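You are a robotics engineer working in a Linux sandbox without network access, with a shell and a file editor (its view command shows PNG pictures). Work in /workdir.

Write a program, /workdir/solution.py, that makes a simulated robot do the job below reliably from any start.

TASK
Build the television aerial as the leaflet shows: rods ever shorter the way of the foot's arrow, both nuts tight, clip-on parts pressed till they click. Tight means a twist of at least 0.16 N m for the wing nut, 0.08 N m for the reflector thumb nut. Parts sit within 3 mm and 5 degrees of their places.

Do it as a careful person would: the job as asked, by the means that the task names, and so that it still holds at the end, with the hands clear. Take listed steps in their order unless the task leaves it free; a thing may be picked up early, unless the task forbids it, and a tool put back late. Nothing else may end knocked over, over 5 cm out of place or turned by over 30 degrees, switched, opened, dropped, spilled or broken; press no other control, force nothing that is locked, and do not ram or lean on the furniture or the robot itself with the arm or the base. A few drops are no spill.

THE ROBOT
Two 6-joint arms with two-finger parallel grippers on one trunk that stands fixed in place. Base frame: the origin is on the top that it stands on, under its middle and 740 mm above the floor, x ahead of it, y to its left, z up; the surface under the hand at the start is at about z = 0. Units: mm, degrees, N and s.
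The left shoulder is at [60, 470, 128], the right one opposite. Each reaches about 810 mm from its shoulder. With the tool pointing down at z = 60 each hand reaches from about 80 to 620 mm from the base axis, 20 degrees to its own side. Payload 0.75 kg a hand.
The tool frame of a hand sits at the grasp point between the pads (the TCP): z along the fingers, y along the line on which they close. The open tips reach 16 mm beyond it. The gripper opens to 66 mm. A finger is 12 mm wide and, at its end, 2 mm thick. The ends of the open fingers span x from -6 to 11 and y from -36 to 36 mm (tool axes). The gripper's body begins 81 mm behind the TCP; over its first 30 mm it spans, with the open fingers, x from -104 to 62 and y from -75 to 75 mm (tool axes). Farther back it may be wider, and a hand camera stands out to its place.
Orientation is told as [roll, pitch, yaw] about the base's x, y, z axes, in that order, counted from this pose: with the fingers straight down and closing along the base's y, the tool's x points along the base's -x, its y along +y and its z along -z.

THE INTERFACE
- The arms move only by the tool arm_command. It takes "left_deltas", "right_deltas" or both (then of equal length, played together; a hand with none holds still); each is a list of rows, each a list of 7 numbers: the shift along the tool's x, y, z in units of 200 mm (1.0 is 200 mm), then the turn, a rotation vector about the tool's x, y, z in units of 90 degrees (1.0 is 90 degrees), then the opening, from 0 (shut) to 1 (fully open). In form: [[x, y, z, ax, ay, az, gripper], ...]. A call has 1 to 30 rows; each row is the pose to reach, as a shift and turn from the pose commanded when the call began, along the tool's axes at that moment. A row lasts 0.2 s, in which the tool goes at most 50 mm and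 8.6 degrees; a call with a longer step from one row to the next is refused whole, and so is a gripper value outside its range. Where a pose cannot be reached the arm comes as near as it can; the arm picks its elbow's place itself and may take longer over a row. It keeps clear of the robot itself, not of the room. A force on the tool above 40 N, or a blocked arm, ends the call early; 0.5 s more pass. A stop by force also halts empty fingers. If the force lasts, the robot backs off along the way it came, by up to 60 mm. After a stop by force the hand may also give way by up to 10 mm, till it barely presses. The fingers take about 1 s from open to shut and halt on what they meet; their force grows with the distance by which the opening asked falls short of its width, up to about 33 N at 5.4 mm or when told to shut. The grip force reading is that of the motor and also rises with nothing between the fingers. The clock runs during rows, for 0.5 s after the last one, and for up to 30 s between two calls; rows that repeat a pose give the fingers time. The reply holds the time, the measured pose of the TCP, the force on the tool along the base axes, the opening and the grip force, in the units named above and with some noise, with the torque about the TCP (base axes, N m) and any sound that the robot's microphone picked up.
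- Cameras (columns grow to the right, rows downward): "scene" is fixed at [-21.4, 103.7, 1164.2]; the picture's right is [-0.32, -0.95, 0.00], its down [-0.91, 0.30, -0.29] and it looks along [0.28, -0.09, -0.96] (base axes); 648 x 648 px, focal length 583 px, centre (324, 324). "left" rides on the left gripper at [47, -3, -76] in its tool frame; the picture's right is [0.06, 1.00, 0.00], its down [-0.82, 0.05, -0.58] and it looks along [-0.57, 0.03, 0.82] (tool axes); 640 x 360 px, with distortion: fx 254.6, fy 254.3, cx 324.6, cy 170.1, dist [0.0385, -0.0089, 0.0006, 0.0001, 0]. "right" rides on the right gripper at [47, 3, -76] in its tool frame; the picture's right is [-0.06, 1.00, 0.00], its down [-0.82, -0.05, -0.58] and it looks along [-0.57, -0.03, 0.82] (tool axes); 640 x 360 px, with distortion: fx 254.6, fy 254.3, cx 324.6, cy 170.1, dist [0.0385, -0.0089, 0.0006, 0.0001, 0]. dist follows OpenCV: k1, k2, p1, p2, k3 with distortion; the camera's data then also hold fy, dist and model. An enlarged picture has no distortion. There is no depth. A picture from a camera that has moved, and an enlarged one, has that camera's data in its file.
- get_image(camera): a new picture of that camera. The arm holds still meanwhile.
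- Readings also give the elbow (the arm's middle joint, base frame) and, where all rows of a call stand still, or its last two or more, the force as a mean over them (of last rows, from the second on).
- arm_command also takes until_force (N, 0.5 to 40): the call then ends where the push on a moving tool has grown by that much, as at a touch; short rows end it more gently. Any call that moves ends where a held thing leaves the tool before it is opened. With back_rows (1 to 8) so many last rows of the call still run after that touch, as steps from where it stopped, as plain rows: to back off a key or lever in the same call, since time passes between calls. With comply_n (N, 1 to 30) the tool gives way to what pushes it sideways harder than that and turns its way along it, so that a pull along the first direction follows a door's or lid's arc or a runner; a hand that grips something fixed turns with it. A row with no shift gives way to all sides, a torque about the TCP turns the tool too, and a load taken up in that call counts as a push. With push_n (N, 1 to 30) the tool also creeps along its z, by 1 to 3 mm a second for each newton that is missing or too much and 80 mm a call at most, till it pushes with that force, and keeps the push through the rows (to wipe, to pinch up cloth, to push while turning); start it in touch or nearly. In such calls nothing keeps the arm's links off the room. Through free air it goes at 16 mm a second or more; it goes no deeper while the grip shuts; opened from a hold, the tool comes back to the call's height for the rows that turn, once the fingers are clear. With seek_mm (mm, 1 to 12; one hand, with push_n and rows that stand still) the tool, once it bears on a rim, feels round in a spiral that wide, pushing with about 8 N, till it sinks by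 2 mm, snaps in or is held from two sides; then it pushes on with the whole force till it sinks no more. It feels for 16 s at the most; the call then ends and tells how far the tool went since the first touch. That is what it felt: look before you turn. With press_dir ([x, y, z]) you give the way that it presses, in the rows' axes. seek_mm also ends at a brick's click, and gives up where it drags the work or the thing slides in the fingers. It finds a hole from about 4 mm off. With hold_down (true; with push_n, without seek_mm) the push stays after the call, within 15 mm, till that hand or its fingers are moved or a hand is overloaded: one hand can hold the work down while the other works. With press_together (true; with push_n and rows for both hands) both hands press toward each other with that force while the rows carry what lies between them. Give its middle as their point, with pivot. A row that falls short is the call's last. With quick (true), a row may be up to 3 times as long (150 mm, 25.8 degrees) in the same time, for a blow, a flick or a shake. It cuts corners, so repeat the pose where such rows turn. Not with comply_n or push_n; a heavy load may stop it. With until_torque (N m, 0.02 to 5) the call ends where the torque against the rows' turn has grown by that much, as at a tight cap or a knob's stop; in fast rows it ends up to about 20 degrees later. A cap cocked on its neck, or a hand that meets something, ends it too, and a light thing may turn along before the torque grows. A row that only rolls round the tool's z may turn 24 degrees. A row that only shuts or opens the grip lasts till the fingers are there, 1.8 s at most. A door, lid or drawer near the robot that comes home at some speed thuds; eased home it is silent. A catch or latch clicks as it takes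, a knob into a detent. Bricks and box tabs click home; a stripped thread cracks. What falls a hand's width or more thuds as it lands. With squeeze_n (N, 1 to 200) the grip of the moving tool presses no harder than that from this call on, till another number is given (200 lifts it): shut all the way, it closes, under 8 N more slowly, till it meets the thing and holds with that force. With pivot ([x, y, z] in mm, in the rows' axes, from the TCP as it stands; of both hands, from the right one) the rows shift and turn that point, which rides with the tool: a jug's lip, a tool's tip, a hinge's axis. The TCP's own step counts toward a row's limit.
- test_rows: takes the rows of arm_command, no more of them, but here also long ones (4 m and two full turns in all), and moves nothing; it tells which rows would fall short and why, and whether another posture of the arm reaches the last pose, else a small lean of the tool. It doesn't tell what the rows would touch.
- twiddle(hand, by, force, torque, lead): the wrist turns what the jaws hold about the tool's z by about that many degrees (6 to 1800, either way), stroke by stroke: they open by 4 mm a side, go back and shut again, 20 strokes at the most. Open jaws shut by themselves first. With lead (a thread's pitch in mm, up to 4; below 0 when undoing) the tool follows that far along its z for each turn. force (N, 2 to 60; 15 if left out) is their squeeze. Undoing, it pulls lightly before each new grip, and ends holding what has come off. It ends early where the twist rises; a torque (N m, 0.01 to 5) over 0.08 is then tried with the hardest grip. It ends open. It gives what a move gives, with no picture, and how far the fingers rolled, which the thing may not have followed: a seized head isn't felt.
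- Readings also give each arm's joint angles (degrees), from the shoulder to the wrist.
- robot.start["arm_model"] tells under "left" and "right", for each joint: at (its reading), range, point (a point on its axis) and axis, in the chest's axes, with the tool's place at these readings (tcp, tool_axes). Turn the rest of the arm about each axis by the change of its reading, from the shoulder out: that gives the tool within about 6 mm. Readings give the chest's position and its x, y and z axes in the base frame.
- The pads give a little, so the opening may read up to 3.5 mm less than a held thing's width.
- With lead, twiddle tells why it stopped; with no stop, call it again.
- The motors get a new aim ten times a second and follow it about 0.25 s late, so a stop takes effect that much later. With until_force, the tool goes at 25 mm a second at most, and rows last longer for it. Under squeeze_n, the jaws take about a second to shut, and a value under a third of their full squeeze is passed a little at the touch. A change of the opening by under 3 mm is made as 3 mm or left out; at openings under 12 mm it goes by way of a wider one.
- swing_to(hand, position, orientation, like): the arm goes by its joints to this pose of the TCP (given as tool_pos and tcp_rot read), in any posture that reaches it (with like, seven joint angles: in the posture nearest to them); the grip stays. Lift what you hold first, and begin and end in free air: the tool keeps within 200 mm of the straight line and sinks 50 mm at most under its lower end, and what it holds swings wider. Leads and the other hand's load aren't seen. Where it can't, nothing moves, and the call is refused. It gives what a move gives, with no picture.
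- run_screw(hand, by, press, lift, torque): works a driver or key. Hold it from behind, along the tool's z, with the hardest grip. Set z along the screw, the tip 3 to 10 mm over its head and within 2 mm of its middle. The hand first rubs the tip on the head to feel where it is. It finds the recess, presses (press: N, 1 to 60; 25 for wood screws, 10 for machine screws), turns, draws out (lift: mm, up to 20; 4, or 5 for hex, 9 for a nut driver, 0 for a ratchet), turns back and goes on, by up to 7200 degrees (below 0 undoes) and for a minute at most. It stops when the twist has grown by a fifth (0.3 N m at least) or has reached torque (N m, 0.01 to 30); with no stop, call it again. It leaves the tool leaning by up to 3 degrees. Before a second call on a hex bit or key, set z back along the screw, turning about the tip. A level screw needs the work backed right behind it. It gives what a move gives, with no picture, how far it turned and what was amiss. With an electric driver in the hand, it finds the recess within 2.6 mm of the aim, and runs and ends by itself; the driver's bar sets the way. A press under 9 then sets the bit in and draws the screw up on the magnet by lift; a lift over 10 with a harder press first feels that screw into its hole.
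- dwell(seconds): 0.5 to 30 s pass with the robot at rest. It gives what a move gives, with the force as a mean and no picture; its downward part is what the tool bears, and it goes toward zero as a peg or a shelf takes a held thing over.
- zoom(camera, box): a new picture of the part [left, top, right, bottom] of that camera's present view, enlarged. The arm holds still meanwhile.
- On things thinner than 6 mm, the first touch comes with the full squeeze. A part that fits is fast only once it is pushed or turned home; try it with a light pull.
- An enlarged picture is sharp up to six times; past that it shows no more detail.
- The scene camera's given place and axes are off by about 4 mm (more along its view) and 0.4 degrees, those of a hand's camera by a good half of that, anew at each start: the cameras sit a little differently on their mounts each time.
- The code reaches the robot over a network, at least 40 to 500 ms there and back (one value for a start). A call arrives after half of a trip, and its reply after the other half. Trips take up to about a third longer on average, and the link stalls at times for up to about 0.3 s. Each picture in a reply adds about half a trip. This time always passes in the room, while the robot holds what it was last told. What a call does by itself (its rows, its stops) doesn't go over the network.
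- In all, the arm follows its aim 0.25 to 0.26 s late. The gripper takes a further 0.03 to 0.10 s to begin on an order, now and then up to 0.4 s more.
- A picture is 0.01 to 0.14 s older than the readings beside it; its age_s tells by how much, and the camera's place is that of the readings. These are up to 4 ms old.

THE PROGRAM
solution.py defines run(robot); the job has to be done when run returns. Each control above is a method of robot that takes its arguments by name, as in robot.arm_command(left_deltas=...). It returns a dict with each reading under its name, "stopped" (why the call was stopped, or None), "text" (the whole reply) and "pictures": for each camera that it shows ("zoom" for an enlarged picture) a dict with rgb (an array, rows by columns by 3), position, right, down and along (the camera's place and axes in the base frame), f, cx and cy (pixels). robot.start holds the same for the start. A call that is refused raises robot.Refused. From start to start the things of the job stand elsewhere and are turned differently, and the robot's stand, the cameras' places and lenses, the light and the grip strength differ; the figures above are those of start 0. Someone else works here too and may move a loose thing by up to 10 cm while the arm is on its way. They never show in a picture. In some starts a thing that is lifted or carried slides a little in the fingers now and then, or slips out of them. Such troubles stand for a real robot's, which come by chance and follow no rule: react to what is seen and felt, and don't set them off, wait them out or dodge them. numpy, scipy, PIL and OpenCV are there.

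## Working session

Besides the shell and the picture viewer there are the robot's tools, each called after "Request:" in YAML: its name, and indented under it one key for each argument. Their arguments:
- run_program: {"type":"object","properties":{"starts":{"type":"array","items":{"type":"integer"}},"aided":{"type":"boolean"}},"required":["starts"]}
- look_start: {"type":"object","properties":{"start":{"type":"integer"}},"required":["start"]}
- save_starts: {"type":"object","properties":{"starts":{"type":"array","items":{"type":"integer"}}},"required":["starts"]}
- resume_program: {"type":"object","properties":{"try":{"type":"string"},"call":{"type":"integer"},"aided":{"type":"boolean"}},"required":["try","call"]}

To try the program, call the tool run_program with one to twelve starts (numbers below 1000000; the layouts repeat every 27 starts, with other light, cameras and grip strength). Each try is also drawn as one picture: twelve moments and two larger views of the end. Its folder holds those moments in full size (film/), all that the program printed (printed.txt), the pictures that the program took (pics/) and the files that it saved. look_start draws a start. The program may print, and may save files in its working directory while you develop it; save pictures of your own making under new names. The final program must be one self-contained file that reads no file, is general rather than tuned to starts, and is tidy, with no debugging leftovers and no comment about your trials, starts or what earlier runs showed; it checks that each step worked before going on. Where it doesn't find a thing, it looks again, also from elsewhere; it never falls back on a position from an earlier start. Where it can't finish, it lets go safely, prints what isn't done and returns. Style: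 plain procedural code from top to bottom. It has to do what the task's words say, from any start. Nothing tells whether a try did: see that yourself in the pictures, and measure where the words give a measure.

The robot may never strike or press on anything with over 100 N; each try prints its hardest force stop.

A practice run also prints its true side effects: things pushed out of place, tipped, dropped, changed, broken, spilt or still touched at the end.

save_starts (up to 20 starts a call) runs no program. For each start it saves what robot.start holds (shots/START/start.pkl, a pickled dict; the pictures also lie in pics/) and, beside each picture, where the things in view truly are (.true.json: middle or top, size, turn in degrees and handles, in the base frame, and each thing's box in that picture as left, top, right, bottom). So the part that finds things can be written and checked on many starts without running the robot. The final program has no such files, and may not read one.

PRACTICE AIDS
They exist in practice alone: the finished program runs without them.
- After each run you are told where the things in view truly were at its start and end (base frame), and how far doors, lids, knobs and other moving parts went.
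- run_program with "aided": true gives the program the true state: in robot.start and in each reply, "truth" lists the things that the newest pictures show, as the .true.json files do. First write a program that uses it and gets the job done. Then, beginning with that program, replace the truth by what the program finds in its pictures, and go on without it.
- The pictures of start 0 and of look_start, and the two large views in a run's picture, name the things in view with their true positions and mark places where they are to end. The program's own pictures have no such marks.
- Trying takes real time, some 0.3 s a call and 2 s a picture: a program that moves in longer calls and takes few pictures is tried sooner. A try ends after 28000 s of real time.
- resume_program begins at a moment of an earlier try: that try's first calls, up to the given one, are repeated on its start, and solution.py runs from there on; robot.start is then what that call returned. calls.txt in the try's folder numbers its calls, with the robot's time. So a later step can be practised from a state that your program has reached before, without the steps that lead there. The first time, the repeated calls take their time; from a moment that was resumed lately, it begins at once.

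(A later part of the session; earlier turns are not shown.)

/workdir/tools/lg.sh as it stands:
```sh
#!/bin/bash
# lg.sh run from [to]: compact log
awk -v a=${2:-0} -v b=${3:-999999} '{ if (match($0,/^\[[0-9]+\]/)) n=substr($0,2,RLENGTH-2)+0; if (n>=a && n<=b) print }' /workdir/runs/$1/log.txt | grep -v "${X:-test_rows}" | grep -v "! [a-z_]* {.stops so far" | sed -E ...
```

View /workdir/pics/m.png

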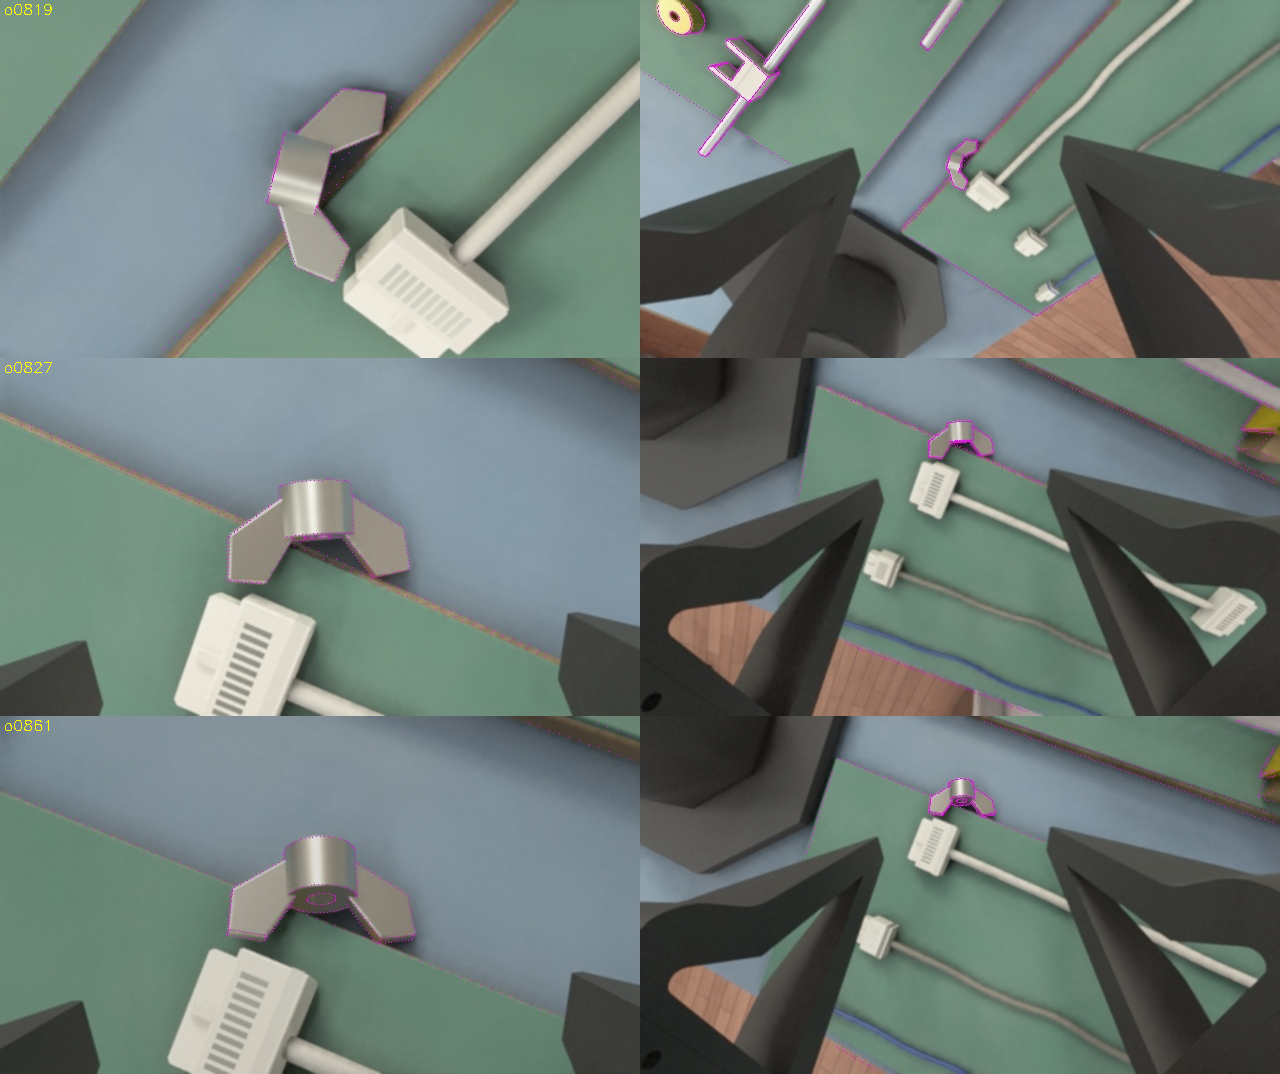

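```bash
cd /workdir; f(){ echo "== $1"; W=190 tools/lg.sh $1 $2 $3 | grep -v "recognise\|checkpoint\|do_step\|test_rows\|FAILED"; }; f 059_start311 232 305; f 059_start311 400 427;  f 059_start311 880 907
```

```text
== 059_start311
[235] observe Q0.59 59/58/48/58 right d[-0.64 0.32 -0.7 ]/0.2 wing nut:0.59x566 moved [ 2.15 -0.92 -0.04]/0.5
[235] observe Q0.83 right d[0.02 0.02 0.04]/0.0 wing nut:0.83x566 moved [ 0.02 0. -0.01]/0.1
[235] < inspect True
[242] > plan wing nut True
[243] < plan leg(right w35.5/44 at [ 271. -471. 15.] lean 29 up 0.0 out 40 q15 -> right w35.5/48 at [260. 0. 8.] lean 50 up 1.0 out 40 q32 last False)
[243] > pick_up wing nut right w35.5/44 at [ 271. -471. 15.] lean 29 up 0.0 out 40 q15
[247] observe Q0.87 right d[-1.72 0.94 -0.98]/0.2 wing nut:0.87x536 moved [ 0.43 0.13 -0.03]/0.6
[249] settle 1 calls, miss [-0.47 0.03 -1.43] 0.2 bias [-0. -0.11 -0.01 -0.08 -0.02 0.03] F [ 0.5 1. -1.7]
[255] settle 6 calls, miss [-1.03 1.35 -2.02] 0.5 bias [-0. -0.11 -0.01 -0.08 -0.02 0.03] F [-4.1 -0.1 5.1]
[257] ! arm_command {'stopped': 'stopped in row 1 (right hand): the force on the tool passed its limit at 40 N (the readings are from after the stop); the commanded pose is now the measured 
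[257] < pick_up TROUBLE the right arm was stopped: stopped in row 1 (right hand): the force on the tool passed its limit at 40 N (the readings are from after the stop); the commanded pose is
[257] > let_go right 43.5
[259] > take_stock
[272] AERIAL moved [0. 0.] 0.33
[272] > inspect wing nut
[278] observe Q0.81 right d[-0.77 -0.81 -1.32]/0.5 wing nut:0.81x554 moved [ 1.09 0.33 -0.03]/2.6
[278] observe Q0.81 right d[ 0.01 -0.01 0.02]/0.0 wing nut:0.81x554 moved [-0.02 0.01 0.01]/0.1
[278] < inspect True
[285] > plan wing nut True
[286] < plan leg(right w35.5/44 at [ 273. -471. 15.] lean 30 up 0.0 out 40 q15 -> right w35.5/48 at [260. 0. 8.] lean 50 up 1.0 out 40 q32 last False)
[286] > pick_up wing nut right w35.5/44 at [ 273. -471. 15.] lean 30 up 0.0 out 40 q15
[290] observe Q0.86 right d[-1.72 0.94 -0.65]/0.2 wing nut:0.86x534 moved [0.34 0.1 0.04]/0.3
[295] settle 4 calls, miss [-0.58 0.04 -0.4 ] 0.4 bias [-0.05 -0.09 -0.01 -0.05 -0.07 -0.06] F [-1.2 0.1 1. ]
[301] settle 6 calls, miss [-1.46 1.4 -2.25] 0.4 bias [-0.05 -0.09 -0.01 -0.05 -0.07 -0.06] F [-5.4 -3.3 6.8]
[304] ! arm_command {'stopped': 'stopped in row 4 (right hand): the held thing left the tool; the commanded pose is now the measured one', 'stops so far': '1, the hardest at 40 N', 'stopped 
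[304] < pick_up TROUBLE the right arm was stopped: stopped in row 4 (right hand): the held thing left the tool; the commanded pose is now the measured one
[304] > let_go right 43.5
== 059_start311
[402] > inspect wing nut
[406] observe Q0.87 right d[-0.2 -0.03 -0.05]/0.2 wing nut:0.87x472 moved [-0.15 -0.44 -0.04]/3.5
[406] observe Q0.87 right d[ 0. 0. -0.01]/0.0 wing nut:0.87x466 moved [-0.17 0.22 -0.12]/4.1
[406] < inspect True
[412] > plan wing nut True
[413] < plan leg(right w35.5/48 at [ 277. -471. 15.] lean 13 up -0.0 out 40 q22 -> right w35.5/48 at [ 350. -255. 8.] lean 60 up 1.0 out 40 q30 last False)
[413] > pick_up wing nut right w35.5/48 at [ 277. -471. 15.] lean 13 up -0.0 out 40 q22
[418] observe Q0.93 right d[-1.4 0.06 -0.66]/0.3 wing nut:0.93x494 moved [ 0.33 -0.08 0.08]/4.3
[420] settle 1 calls, miss [ 0.16 0.29 -0.11] 0.3 bias [ 0.01 -0.06 0.15 -0.04 -0.09 0.03] F [-0.8 -1.1 -1.9]
[424] settle 4 calls, miss [-0.92 1.07 -0.92] 0.3 bias [ 0.01 -0.06 0.15 -0.04 -0.09 0.03] F [-1.9 -0.8 -0.5]
[426] ! arm_command {'stopped': 'stopped in row 3 (right hand): the force on the tool passed its limit at 40 N (the readings are from after the stop); the commanded pose is now the measured 
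[426] < pick_up TROUBLE the right arm was stopped: stopped in row 3 (right hand): the force on the tool passed its limit at 40 N (the readings are from after the stop); the commanded pose is
[426] > let_go right 47.5
== 059_start311
[881] > inspect wing nut
[889] observe Q0.84 35/84 left d[-0.61 0.99 -0.3 ]/0.1 wing nut:0.84x462 moved [-1.39 2.6 0.03]/25.7
[889] observe Q0.85 left d[0.06 0.07 0. ]/0.0 wing nut:0.85x402 moved [ 0.01 0.06 -0. ]/0.7
[889] < inspect True
[890] > plan wing nut True
[893] < plan leg(right w35.5/48 at [191. 6. 15.] lean 12 up -0.0 out 40 q33 -> right w35.5/48 at [200. 0. 8.] lean 60 up 1.0 out 40 q13 last False)
[893] > pick_up wing nut right w35.5/48 at [191. 6. 15.] lean 12 up -0.0 out 40 q33
[902] observe Q0.90 right d[0.49 0.83 0.43]/0.5 wing nut:0.90x490 moved [ 0.45 -0.93 0.02]/4.5
[904] settle 1 calls, miss [ 0.11 1.45 -1.55] 0.3 bias [-0. -0.06 0.05 -0.07 -0.05 0.02] F [ 1.9 2.8 -0.9]
[905] settle 1 calls, miss [ 0.83 -0.34 -0.14] 0.1 bias [-0. -0.06 0.05 -0.07 -0.05 0.02] F [-0.2 1.1 -0.3]
[907] < pick_up TROUBLE the wing nut is not in the fingers
[907] > let_go right 47.5
```

```bash
cd /workdir; f(){ echo "== $1"; W=190 tools/lg.sh $1 $2 $3 | grep -v "recognise\|checkpoint\|do_step\|test_rows\|FAILED"; }; f 059_start312 865 889; f 059_start314 618 640; f 059_start315 205 225; f 059_start319 785 808
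```

```text
== 059_start312
[865] > let_go right 26
[867] > inspect wing nut
[875] observe Q0.78 left d[ 0.99 -0.36 0.68]/0.4 wing nut:0.78x572 moved [-1.6 -3.46 0.03]/5.1
[875] observe Q0.79 left d[-0.01 -0.06 -0.04]/0.0 wing nut:0.79x572 moved [-0.04 -0.02 -0. ]/0.2
[875] < inspect True
[876] > plan wing nut True
[876] < plan leg(right w35.5/40 at [259. 5. 15.] lean 10 up -0.0 out 40 q15 -> right w35.5/48 at [ 440. -510. 8.] lean 60 up 1.0 out 40 q26 last False)
[876] > pick_up wing nut right w35.5/40 at [259. 5. 15.] lean 10 up -0.0 out 40 q15
[884] observe Q0.92 right d[-0.02 0.5 -0.22]/0.5 wing nut:0.92x498 moved [0.32 0.3 0.18]/2.9
[886] settle 1 calls, miss [ 0.21 -0.52 0.74] 0.2 bias [-0.01 -0. 0.03 -0.02 -0.02 -0.05] F [1.2 4. 0. ]
[888] settle 2 calls, miss [-0.4 1.2 -0.5] 0.2 bias [-0.01 -0. 0.03 -0.02 -0.02 -0.05] F [1.6 2.5 1.1]
[889] < pick_up TROUBLE the wing nut is not in the fingers
[889] > let_go right 40.5
== 059_start314
[628] > plan wing nut True
[631] < plan leg(right w35.5/42 at [ 208. -349. 15.] lean 11 up -0.0 out 40 q20 -> right w35.5/48 at [200. 120. 8.] lean 60 up 1.0 out 40 q14 last False)
[631] > pick_up wing nut right w35.5/42 at [ 208. -349. 15.] lean 11 up -0.0 out 40 q20
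[635] observe Q0.92 right d[ 0.06 0.23 -0.52]/0.3 wing nut:0.92x520 moved [ 0.03 0.08 -0.14]/5.7
[637] settle 1 calls, miss [-0.25 0.2 -0.25] 0.2 bias [-0.01 -0.02 -0.05 -0.07 0.04 0.04] F [ 0.9 1. -0.2]
[638] settle 1 calls, miss [-0.15 0.02 -0.79] 0.5 bias [-0.01 -0.02 -0.05 -0.07 0.04 0.04] F [-0.7 0.6 0.3]
[640] < pick_up TROUBLE the wing nut is not in the fingers
[640] > let_go right 41.5
== 059_start315
[207] > plan wing nut True
[210] < plan leg(right w35.5/48 at [ 174. -373. 15.] lean 32 up -0.0 out 40 q22 -> right w35.5/48 at [ 110. -105. 0.] lean 50 up 1.0 out 40 q28 last False)
[210] > pick_up wing nut right w35.5/48 at [ 174. -373. 15.] lean 32 up -0.0 out 40 q22
[214] observe Q0.89 right d[ 1. 0.46 -0.22]/0.1 wing nut:0.89x560 moved [ 0.36 -0.17 0.11]/1.9
[216] settle 1 calls, miss [-1.16 0.36 -0.96] 0.1 bias [ 0.03 -0.05 0.04 -0.01 -0.06 -0.02] F [ 0.5 2. -2.8]
[222] settle 6 calls, miss [-0.64 -0.88 -1.29] 0.6 bias [ 0.03 -0.05 0.04 -0.01 -0.06 -0.02] F [ 0. -0.6 0.2]
[225] < pick_up TROUBLE the wing nut is not in the fingers
[225] > let_go right 47.5
== 059_start319
[785] observe Q0.59 57/58/58/59 left d[ 0.63 0.23 -1.22]/0.3 right d[-0.06 1. -0.82]/0.3 foot:0.60x801 boom:0.64x1582 mast:0.62x1071 clamp:0.82x968 moved [-0.02 0.39 -0.28]/0.3
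[785] observe Q0.58 58/59/58/59 left d[ 0.12 -0.05 0.11]/0.0 right d[ 0.1 -0.05 0.19]/0.0 foot:0.60x802 boom:0.64x1583 mast:0.63x1072 clamp:0.82x968 moved [ 0.1 -0.07 0.09]/0.1
[785] SEAT clamp False [ 0.12 0.12 -0.04] [-0.01 -0.1 0.25] 0.82
[787] > inspect wing nut
[792] observe Q0.78 right d[-0.05 0.77 0.83]/1.0 wing nut:0.78x600 moved [-1.96 -0.24 1.57]/2.3
[792] observe Q0.78 right d[ 0.18 -0.17 0.06]/0.0 wing nut:0.78x600 moved [ 2.89 -0.13 3.31]/0.3
[792] < inspect True
[793] > plan wing nut True
[795] < plan leg(right w35.5/44 at [ 249. -566. 10.] lean 23 up 0.0 out 40 q30 -> right w35.5/48 at [ 200. -165. 8.] lean 50 up 1.0 out 40 q31 last False)
[795] > pick_up wing nut right w35.5/44 at [ 249. -566. 10.] lean 23 up 0.0 out 40 q30
[800] observe Q0.85 right d[-1.84 1.11 2.14]/0.9 wing nut:0.85x432 moved [ 0.03 0.34 -1.08]/3.5
[802] settle 1 calls, miss [-1.02 0.1 -0.66] 0.2 bias [ 0. -0.07 0.05 0.05 -0.13 -0.02] F [ 3.6 0.2 -0.8]
[808] settle 6 calls, miss [-0.78 -0.44 -4.59] 0.9 bias [ 0. -0.07 0.05 0.05 -0.13 -0.02] F [-0.7 2.3 13.1]
[808] < pick_up TROUBLE the fingers do not get to the wing nut
[808] > let_go right 46.9
```

```bash
cd /workdir && ls src tools exp && wc -l src/* && cat src/70_find*
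```

```text
exp:
collect.py
common.py
g.py
gen.py
harness.py
pool.pkl
scramble.py
settle.py
t1.py
t10.py
t11.py
t12.py
t13.py
t2.py
t3.py
t4.py
t5.py
t6.py
t7.py
t8.py
t9.py
x1.py
x2.py
x3.py

src:
00_kin.py
10_solids.py
20_parts.py
30_vision.py
40_space.py
50_arm.py
60_look.py
70_find.py
75_survey.py
80_plan.py
85_measure.py
88_handle.py
89_fasten.py
90_job.py

tools:
ba.py
build.py
dev.py
drift.py
ds.py
ds2.py
ds3.py
ed.py
fit005.py
lg.sh
mk.sh
mock.py
ortho.py
replay.py
resurvey.py
sheet.py
start1.py
stats.py
survey.py
t_.py
tape.py
why.py
wing.py
   133 src/00_kin.py
    99 src/10_solids.py
   126 src/20_parts.py
   232 src/30_vision.py
   108 src/40_space.py
   350 src/50_arm.py
   108 src/60_look.py
   347 src/70_find.py
   196 src/75_survey.py
   325 src/80_plan.py
   251 src/85_measure.py
   258 src/88_handle.py
   247 src/89_fasten.py
    73 src/90_job.py
  2853 total


# ---------------------------------------------------------------- finding things whose place is not known
# A colour is a range of log(red / green), log(blue / green) and log brightness, in the light that makes the mat MAT.

MAT = np.array([-0.33, -0.14, 0.0], np.float32)
COLOURS = {"metal": ((-0.15, 0.05), (-0.12, 0.05), (-0.25, 2)), "grey": ((-0.08, 0.02), (-0.04, 0.04), (-0.15, 0.9)),
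           "white": ((-0.08, 0.05), (-0.1, 0.03), (0.2, 2)), "black": ((-0.12, 0.05), (-0.06, 0.06), (-3, -0.35)),
           "dark": ((-0.1, 0.05), (-0.05, 0.08), (-3, -0.1)), "red": ((0.6, 2), (-0.25, 0.05), (-0.8, 0.4)),
           "orange": ((0.33, 0.8), (-1.1, -0.43), (-0.5, 0.5)), "yellow": ((-0.03, 0.2), (-2, -0.68), (-0.35, 0.7)),
           "green": ((-1.1, -0.5), (-0.8, -0.35), (-0.7, 0.3)), "blue": ((-0.7, -0.25), (0.38, 0.9), (-0.7, 0.3)),
           "brass": ((-0.15, 0.3), (-1.1, -0.56), (-0.9, 0.8)), "board": ((-0.5, -0.28), (-0.55, -0.3), (-0.8, -0.17)),
           "mat": ((-0.4, -0.26), (-0.18, -0.1), (-0.35, 0.3)), "wood": ((0.05, 0.25), (-0.42, -0.22), (-0.5, 0.4)),
           "mixed": ((-0.5, 0.7), (-1, 0.1), (-2, 0.3))}
LABELS = {colour: i + 1 for i, colour in enumerate(COLOURS)}
LIGHT = {}   # camera -> how it shows the mat

UPRIGHT, UPTURNED, ON_SIDE, ON_END = np.eye(3), rot(EX, 180), rot(EX, 90), rot(EY, 90)
# For each part, in the order of the search: the colour and the point to look for, and the ways in which it may lie,
# each with the turn about the vertical after which it looks the same again.
LOOKS = {"foot": ("black", (0, 0, 30), [(rot(EZ, yaw), 90) for yaw in (0, 90, 180, 270)]),
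         "dipole": ("black", (0, 0, 12), [(UPRIGHT, 180), (UPTURNED, 180), (ON_END, 360)]),
         "reflector": ("black", (-15, 0, 0), [(UPRIGHT, 360), (ON_END.T, 360), (rot(EY, 115), 360)]),
         "lid": ("grey", (0, 0, 0), [(UPRIGHT, 180), (UPTURNED, 180)]),
         "boom": ("metal", (0, 0, -7.5), [(UPRIGHT, 180)]),
         "mast": ("metal", (0, 0, 50), [(ON_SIDE, 360), (rot(EY, 77), 360)]),
         **{colour: (colour, (0, 0, 2), [(UPRIGHT, 180), (ON_END, 360), (rot(EY, 120), 360), (UPTURNED, 180)])
            for colour in RODS},
         "balun": ("board", (0, 0, 2), [(UPRIGHT, 180), (rot(EX, 120), 360), (rot(EY, 116), 360)]),
         "clamp": ("metal", (0, 0, 0), [(UPRIGHT, 180), (UPTURNED, 180), (ON_SIDE, 360), (ON_END, 360)]),
         "wing nut": ("metal", (0, 0, 7), [(ON_SIDE, 360), (UPRIGHT, 180), (UPTURNED, 180), (rot(EX, 124), 360)]),
         "thumb nut": ("brass", (0, 0, 8), [(UPRIGHT, 1), (UPTURNED, 1), (ON_SIDE, 360)]),
         "cap": ("red", (0, 0, 8), [(UPRIGHT, 1), (UPTURNED, 1), (ON_SIDE, 360)])}
STANDING_MAST = ("black", (0, 0, 99), [(UPRIGHT, 180)])   # its shaft then mirrors the mat, and only its saddle stands out
PLATES = ("mat", "dark", "wood")   # colours of faces on which things may lie


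def tints(image):
    red, green, blue = np.moveaxis(np.log(image + 12), -1, 0)
    return np.stack([red - green, blue - green, np.log(image.mean(-1) + 12)], -1)


def likeness(tint, colour):
    low, high = np.array(COLOURS[colour], np.float32).T
    beyond = np.maximum(np.maximum(low - tint, tint - high), 0) / np.array([0.07, 0.07, 0.18], np.float32)
    return 1 / (1 + np.sum(beyond * beyond, -1)) ** 1.5


def in_front(corners):
    """The corners of what is left of a convex solid when all that is not well in front of the camera is cut off."""
    front, behind = corners[corners[:, 2] >= 20, None], corners[corners[:, 2] < 20]
    cuts = front + (behind - front) * (front[..., 2:] - 20) / (front - behind)[..., 2:]
    return np.vstack([front[:, 0], cuts.reshape(-1, 3)])


def paint(view, bodies, skip=()):
    """A picture of the bodies in which each pixel holds the label of its colour."""
    canvas, back = np.zeros(view["size"][::-1], np.uint8), inv(view["camera"]["T"])
    for body in bodies:
        for solid in sorted(body["shape"]["solids"], key=lambda s: -s["size"]):
            corners = in_front(apply(back @ body["T"], solid["corners"]))
            if len(corners) and solid["colour"] not in skip:
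                hull = cv2.convexHull(np.int32(16 * np.clip(project(view, corners), -3e4, 3e4)))
                cv2.fillConvexPoly(canvas, hull, LABELS[solid["colour"]], shift=4)
    return canvas


def light_of(view):
    """How the view shows the mat; where too little of it is in sight, as that camera last did."""
    name, tint = view["camera"].get("hand", "scene"), tints(view["image"][::5, ::5])
    if "board" in WORLD:
        mat = paint(view, [*WORLD.values(), *blind(view)])[::5, ::5] == LABELS["mat"]
        if mat.sum() > 400:
            LIGHT[name] = np.median(tint[mat], 0)
    green = tint[..., 0] + tint[..., 1]
    return LIGHT.get(name, np.median(tint[green <= np.percentile(green, 20)], 0))


def free_pixels(level, known):
    return level["clear"] & (cv2.dilate(paint(level, known, PLATES), np.ones((3, 3))) == 0)


def level_view(view, low, high, scale, known=()):
    """The view as from the same eye looking straight down, of the bench from low to high at scale pixels a mm."""
    eye, down = view["camera"]["T"][:3, 3], UPTURNED
    out = {"camera": {"T": pose(eye, down)}, "f": scale * (eye[2] - 12), "faint": view["faint"], "scale": scale,
           "centre": scale * np.array([eye[0] - low[0], high[1] - eye[1]]),
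           "size": np.int32(scale * np.subtract(high, low)[:2])}
    lenses = [np.array([[v["f"], 0, v["centre"][0]], [0, v["f"], v["centre"][1]], [0, 0, 1]]) for v in (view, out)]
    warp, size = lenses[1] @ down.T @ view["camera"]["T"][:3, :3] @ np.linalg.inv(lenses[0]), out["size"].tolist()
    if "light" not in view:
        view["light"] = light_of(view)
        view["clear"] = cv2.erode(np.uint8((paint(view, blind(view)) == 0) & view["image"].any(2)), np.ones((9, 9)))
    out["image"] = cv2.warpPerspective(view["image"], warp, size, borderMode=cv2.BORDER_REPLICATE)
    out["clear"] = cv2.warpPerspective(view["clear"], warp, size) > 0
    out["free"] = free_pixels(out, known)
    out["tint"] = tints(out["image"]) - view["light"] + MAT
    coarse = cv2.resize(np.uint8(np.clip(128 + 80 * out["tint"], 0, 255)), None, fx=0.33 / scale, fy=0.33 / scale)
    ground = (np.float32(cv2.resize(cv2.medianBlur(coarse, 27), size)) - 128) / 80
    out["odd"] = np.minimum(np.linalg.norm((out["tint"] - ground) * np.float32([5, 5, 3]), axis=2), 1)
    return out


def support_height(points):
    """The height of the bench, a board or the foot's plate under each of the points."""
    height = np.zeros(len(points))
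    for name in ("board", "tray", "foot"):
        if name in WORLD:
            plate = WORLD[name]["shape"]["solids"][0]["corners"].max(0)
            inside = np.all(np.abs(apply(inv(WORLD[name]["T"]), points)[:, :2]) < plate[:2], 1)
            height[inside] = WORLD[name]["T"][2, 3] + plate[2]
    return height


def laid_down(T, shape, eye, reach=np.inf):
    """The pose moved along the line of sight till the shape, or so much of it round its middle, rests on what is under it."""
    points = apply(T, shape["probes"][np.linalg.norm(shape["probes"] - shape["centre"], axis=1) < reach])
    ray = eye - apply(T, shape["centre"])
    ground = support_height(points)
    rise = np.max(ground - points[:, 2]) if np.mean(ground > ground.min()) > 0.25 else ground.min() - points[:, 2].min()
    return shifted(T, ray / ray[2] * rise)


def slide(level, shape, T, reach, near=None):
    """Slides the shape over the level view by up to reach mm; gives the best score and pose.

    With near (a pixel), only what lies round that counts."""
    body, reach = body_at(T, shape), int(reach * level["scale"])
    if ("maps", id(shape)) not in level:
        wanted = {solid["colour"] for solid in shape["solids"]}
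        colours = [np.where(level["free"], likeness(level["tint"], c), np.float32(0.25)) if c in wanted else None
                   for c in COLOURS]
        level["maps", id(shape)] = np.where(level["free"], edge_maps(level, 1), np.float32(0.25)), colours
    edges, colours = level["maps", id(shape)]
    _, pixels, normals, _ = outline(level, body, most=150 if near is None else 500, border=-reach)
    labels = paint(dict(level, f=level["f"] / 2, centre=level["centre"] / 2, size=level["size"] // 2), [body])
    inside = cv2.findNonZero(labels)
    inside = np.zeros((0, 2), int) if inside is None else inside.reshape(-1, 2)
    if near is not None:
        keep = np.flatnonzero(np.linalg.norm(pixels - near, axis=1) < 36 * level["scale"])
        pixels, normals = pixels[keep[::1 + len(keep) // 70]], normals[keep[::1 + len(keep) // 70]]
        inside = inside[np.linalg.norm(2 * inside - near, axis=1) < 36 * level["scale"]]
    if len(pixels) < 8 or not len(inside):
        return 0, T
    found = labels[inside[:, 1], inside[:, 0]]
    groups = [inside[found == label] for label in np.unique(found)]
    inside = np.vstack([g[np.linspace(0, len(g) - 1, 6 + 30 * len(g) // len(inside)).astype(int)] for g in groups])
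    scores = (0.6 * slide_scores(edges, directions(normals), pixels, reach, level["size"])
              + 0.4 * slide_scores(colours, labels[inside[:, 1], inside[:, 0]] - 1, 2 * inside, reach, level["size"]))
    v, u = np.unravel_index(np.argmax(scores), scores.shape)
    mm = (level["camera"]["T"][2, 3] - middle(body)[2]) / level["f"]
    return scores[v, u], shifted(T, mm * np.array([u - reach, reach - v, 0]))


def best_slide(level, shape, poses, reach):
    return max((slide(level, shape, T, reach) for T in poses), key=lambda result: result[0])


def turns_about(T, point, angles):
    return [pose(point, rot(EZ, angle)) @ pose(-point) @ T for angle in angles]


def whole_boom(level, T):
    """From a pose that lies somewhere along the boom, the one that has both ends right."""
    for _ in range(2):
        T = best_slide(level, SHAPES["boom"], [T @ pose(EX * x) for x in range(-200, 201, 20)], 11)[1]
        score, T = best_slide(level, SHAPES["boom"], turns_about(T, T[:3, 3], np.arange(-3, 4) * 0.4), 4)
    return score, T


def guesses(view, name, look, spot, known):
    """The likeliest poses, with scores, of the part whose marked point shows near this spot of the bench."""
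    _, anchor, rests = look
    shape, eye, reach = SHAPES[name], view["camera"]["T"][:3, 3], 10
    large, half = shape["radius"] > 40, (2 if name == "boom" else 1.2) * shape["radius"] + reach + 35
    level = level_view(view, spot - half, spot + half, 1.0 if large else 1.5, known)
    near, found = project(level, apply(inv(level["camera"]["T"]), spot)) if large else None, []
    for rest, period in rests:
        starts = turns_about(pose(spot - rest @ anchor, rest), spot, range(0, period, 15))
        tries = [slide(level, shape, laid_down(T, shape, eye), reach, near) for T in starts]
        scores = np.array([score for score, _ in tries])
        peaks = np.flatnonzero((scores >= np.roll(scores, 1)) & (scores >= np.roll(scores, -1)) & (scores > 0.36))
        for score, T in (tries[i] for i in peaks[np.argsort(-scores[peaks])][:2]):
            for step in (4, 1.3) if large else (5,):
                score, T = best_slide(level, shape, turns_about(T, apply(T, anchor), np.arange(-2, 3) * step), 5)
            found.append((score, T))
    if name == "boom" and found:
        return [whole_boom(level, max(found, key=lambda f: f[0])[1])]
    if look is LOOKS["mast"]:
        return [best_slide(level, shape, [T @ pose(EZ * z) for z in (-30, -15, 0, 15, 30)], 8)
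                for _, found_at in found for T in (found_at, found_at @ pose(EZ * 100, UPTURNED))]
    return found


def seeds(level, name, colour, count):
    """The spots of the bench that stand out most in this colour and the size of the part, and by how much."""
    scale = level["scale"]
    size = np.linalg.norm(np.ptp(np.vstack([s["corners"] for s in SHAPES[name]["solids"] if s["colour"] == colour]), axis=0))
    like = cv2.GaussianBlur(likeness(level["tint"], colour) * level["odd"] * level["free"], (0, 0), 2 * scale)
    _, patches, boxes, centres = cv2.connectedComponentsWithStats(np.uint8(like > 0.25))
    fitting = np.exp(-0.4 * np.abs(np.log(np.hypot(boxes[:, 2], boxes[:, 3]) / (scale * size)))) * (np.arange(len(boxes)) > 0)
    strength = cv2.GaussianBlur(like, (0, 0), 4.5 * scale) * np.float32(fitting)[patches]
    rows, columns = np.nonzero(patches)
    off_centre = np.hypot(*((columns, rows) - centres[patches[rows, columns]].T))
    strength[rows, columns] *= 1 - 0.3 * np.tanh(off_centre / (scale * size))
    strength[paint(level, [WORLD[n] for n in ("tray", "foot") if n in WORLD and n != name]) > 0] *= 0.4
    out = []
    while len(out) < count and strength.max() > 0.05:
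        v, u = np.unravel_index(np.argmax(strength), strength.shape)
        x, y = level["camera"]["T"][:2, 3] + ((u, v) - level["centre"]) * [1, -1] / scale
        out.append((strength[v, u], np.array([x, y, 12])))
        strength[patches == patches[v, u]] *= 0.6
        cv2.circle(strength, (int(u), int(v)), int(22 * scale), 0, -1)
    return out


def rest_tie(body):
    """A loose part lies on what is under it, about as flat as it does now; at a board's edge that is less sure."""
    up, points = np.abs(body["T"][2, :3]), apply(body["T"], body["shape"]["probes"])
    edge = np.ptp(support_height(points + 4 * np.sign(points - middle(body)))) > 1
    return tie(None, body, 6 - (2 if edge else 5) * up ** 8, 12 if edge else 4 + 6 * up)


def best_views(views, body, known):
    """The views, one a camera and three at most, that show the body best."""
    if len(views) == 1:
        return views
    worth, chosen = [], {}
    for view in views:
        local = apply(inv(view["camera"]["T"]), middle(body))
        off = np.abs(project(view, local) - view["size"] / 2) - view["size"] / 2
        near = local[2] > 20 and off.max() * local[2] < body["shape"]["radius"] * view["f"]
        points = apply(body["T"], body["shape"]["probes"][::1 + len(body["shape"]["probes"]) // 40])
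        pixels = project(view, apply(inv(view["camera"]["T"]), points))
        inside = points[np.all((pixels > 0) & (pixels < view["size"]), 1) & near]
        shown = in_sight(view["camera"]["T"][:3, 3], inside, [*known, *blind(view)]).sum() if len(inside) else 0
        worth.append(shown / len(points) * min(view["f"] / np.linalg.norm(local), 3))
    for i in np.argsort(worth)[::-1]:
        if worth[i] > 0.5 * max(worth):
            chosen.setdefault(id(views[i]["camera"]), views[i])
    return list(chosen.values())[:3]


def best_twin(views, body, known):
    """The boom either way round, on any face and slid along itself: the pose whose ends, pegs and stud the views bear out."""
    shape, slides, options = body["shape"], np.arange(-30, 30.1, 0.5), []
    for yaw, roll in itertools.product((0, 180), (0, 90, 180, 270)):
        T, evidence = body["T"] @ pose(-7.5 * EZ, rot(EZ, yaw) @ rot(EX, roll)) @ pose(7.5 * EZ), np.zeros(len(slides))
        for view in views:
            index, _, normals, _ = outline(view, body_at(T, shape), known, 4000, border=-40)
            across = np.abs(shape["along"][index, 0]) < 0.7
            points = shape["points"][index[across]] + slides[:, None, None] * EX
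            pixels = project(view, apply(inv(view["camera"]["T"]) @ T, points))
            sides = [np.clip(np.round(pixels + s * normals[across]), 0, view["size"] - 1).astype(int) for s in (-1.5, 1.5)]
            a, b = (view["image"][side[..., 1], side[..., 0]] for side in sides)
            contrast = np.linalg.norm(a - b, axis=2) / (1.5 * (a + b).mean(2) + 90)
            strength = contrast ** 2 / (contrast ** 2 + (2 * view["faint"]) ** 2)
            evidence += (strength * np.all((pixels > 2) & (pixels < view["size"] - 3), 2)).sum(1)
        options.append((evidence.max() - np.median(evidence), T @ pose(slides[np.argmax(evidence)] * EX)))
    return max(options, key=lambda option: option[0])[1]


def look_of(name, T):
    return STANDING_MAST if name == "mast" and T[2, 2] > 0.7 else LOOKS[name]


def colour_score(view, name, body, known):
    """How well the colours in and round the body's outline agree with it, and which share of it is in sight."""
    low = middle(body) - 1.3 * body["shape"]["radius"] - 35
    level = level_view(view, low, 2 * middle(body) - low, 1.0 if body["shape"]["radius"] > 40 else 1.5, known)
    own = look_of(name, body["T"])[0]
    labels = paint(level, [body], {LOOKS[name][0]} - {own})
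    likes = {colour: likeness(level["tint"][where], colour) for colour, label in LABELS.items()
             if (where := (labels == label) & level["free"]).any()}
    if own not in likes:
        return 0.0, 0.0
    ring = (cv2.dilate(labels, np.ones((11, 11))) > 0) & (cv2.dilate(labels, np.ones((5, 5))) == 0) & level["free"]
    spill = np.sum(likeness(level["tint"][ring], own) * level["odd"][ring]) / (1 + ring.sum())
    return (likes[own].mean() + np.concatenate([*likes.values()]).mean()) / 2 - spill, level["free"][labels > 0].mean()


def wrong_end(view, body):
    """Whether the end of the cap that faces the camera is the other one, as told by the dark of its bore."""
    T = inv(view["camera"]["T"]) @ body["T"]
    facing = unit(T[:3, 3]) @ T[:3, 2]
    rings = [apply(T, circle((0, 0, 0 if facing > 0 else 17), EZ, diameter, 12)) for diameter in (5, 13)]
    pixels = [np.clip(project(view, ring), 0, view["size"] - 1).astype(int) for ring in rings]
    inner, outer = (view["image"][at[:, 1], at[:, 0]].mean() for at in pixels)
    return abs(facing) > 0.5 and (inner < 0.85 * outer) != (facing > 0)


def judge(views, name, T, known):
    """The part fitted to the views from this pose on, with how well its edges and colours agree with them."""
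    body, eye = body_at(T, SHAPES[name], edges=0.0, colour=0.0, shown=0.0, seen=0, support=0.0), views[0]["camera"]["T"][:3, 3]
    body["T"] = laid_down(T, body["shape"], eye)
    views = best_views(views, body, known)
    if not views:
        return body
    fit(views, [body], [body], [rest_tie(body)], known, search=5 * (len(views) > 1), rounds=(9, 6))
    if name == "boom":
        body["T"] = best_twin(views, body, known)
    _, matches = fit(views, [body], [body], [rest_tie(body)], known, rounds=(4, 3), most=1500)
    if len(views) == 1:
        body["T"] = laid_down(body["T"], body["shape"], eye)
    if body["seen"] > 25:
        colours, shares = np.array([colour_score(view, name, body, known) for view in views]).T
        body.update(edges=min(np.concatenate([m["weight"] for m in matches]).mean(), body["support"] + 0.05), shown=shares.max(),
                    colour=np.average(colours, weights=shares + 1e-6))
        body["edges"] -= 0.15 * (name == "cap" and wrong_end(views[0], body))
    return body


def recognise(views, name, look, spots, known, also=()):
    """The best fit of the part near any of the spots, each of which goes with a view; or None."""
    found = sorted((g for view, spot in spots for g in guesses(view, name, look, spot, known)), key=lambda g: -g[0])
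    poses = [*also] + [T for score, T in found[:6] if score > max(0.4, found[0][0] - 0.15)]
    bodies = [judge(views, name, T, known) for T in poses]
    if name == "reflector" and bodies:   # its post and bars look the same with the channel on the other side
        bodies.append(judge(views, name, max(bodies, key=lambda body: body["edges"])["T"] @ pose(-68 * EX, rot(EZ, 180)), known))
    for body in bodies:
        rivals = max(b["seen"] for b in bodies if np.linalg.norm(middle(b) - middle(body)) < 20 + 0.5 * b["shape"]["radius"])
        body["score"] = body["edges"] + 0.5 * body["colour"]
        body["rank"] = body["score"] + 0.2 * body["shown"] - 0.6 * (body["edges"] - 0.3) * (1 - body["seen"] / max(rivals, 1))
    return max(bodies, key=lambda body: body["rank"], default=None)


def find_fixtures(view):
    """Finds the kit's board, the tray of leads and the leaflet, and corrects the fixed camera's pose by the board."""
    level = level_view(view, (-150, -1150), (850, 900), 0.4)
    T = best_slide(level, SHAPES["board"], [pose((340, 0, 0), rot(EZ, yaw)) for yaw in range(-100, -79, 2)], 330)[1]
    given, results = SCENE["T"], []
    for along in range(-168, 169, 8):   # its long edges do not tell where its ends are
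        SCENE["T"], board = given, body_at(T @ pose(along * EX), SHAPES["board"])
        fit([view], [board], [board, SCENE], [tie(None, SCENE, 5, 0.5), tie(None, board, (9, 9, 0.01), (0.01, 0.01, 2))],
            rounds=(14, 8, 4, 3), most=600)
        results.append((board["support"] - 0.03 * np.tanh(abs(along) / 8), board, SCENE["T"]))
    _, board, SCENE["T"] = max(results, key=lambda result: result[0])
    WORLD["board"] = board
    if board["matched"] < 0.4:
        raise Trouble("the kit's board is not in sight")
    del view["light"]
    whole = dict(make_view(SCENE["picture"], SCENE), blind=RIG["arms at start"])
    level = level_view(whole, (-150, -1150), (1250, 900), 0.4)
    for name, places in (("tray", [(584, 0, 0)]), ("leaflet", [(x, 185, 0) for x in range(-160, 161, 40)])):
        T = best_slide(level, SHAPES[name], [board["T"] @ pose(place) for place in places], 30)[1]
        body = WORLD[name] = body_at(T, SHAPES[name])
        fit([view, whole], [body], [body], [tie(None, body, (20, 20, 0.01), (0.01, 0.01, 3))], search=15)
```

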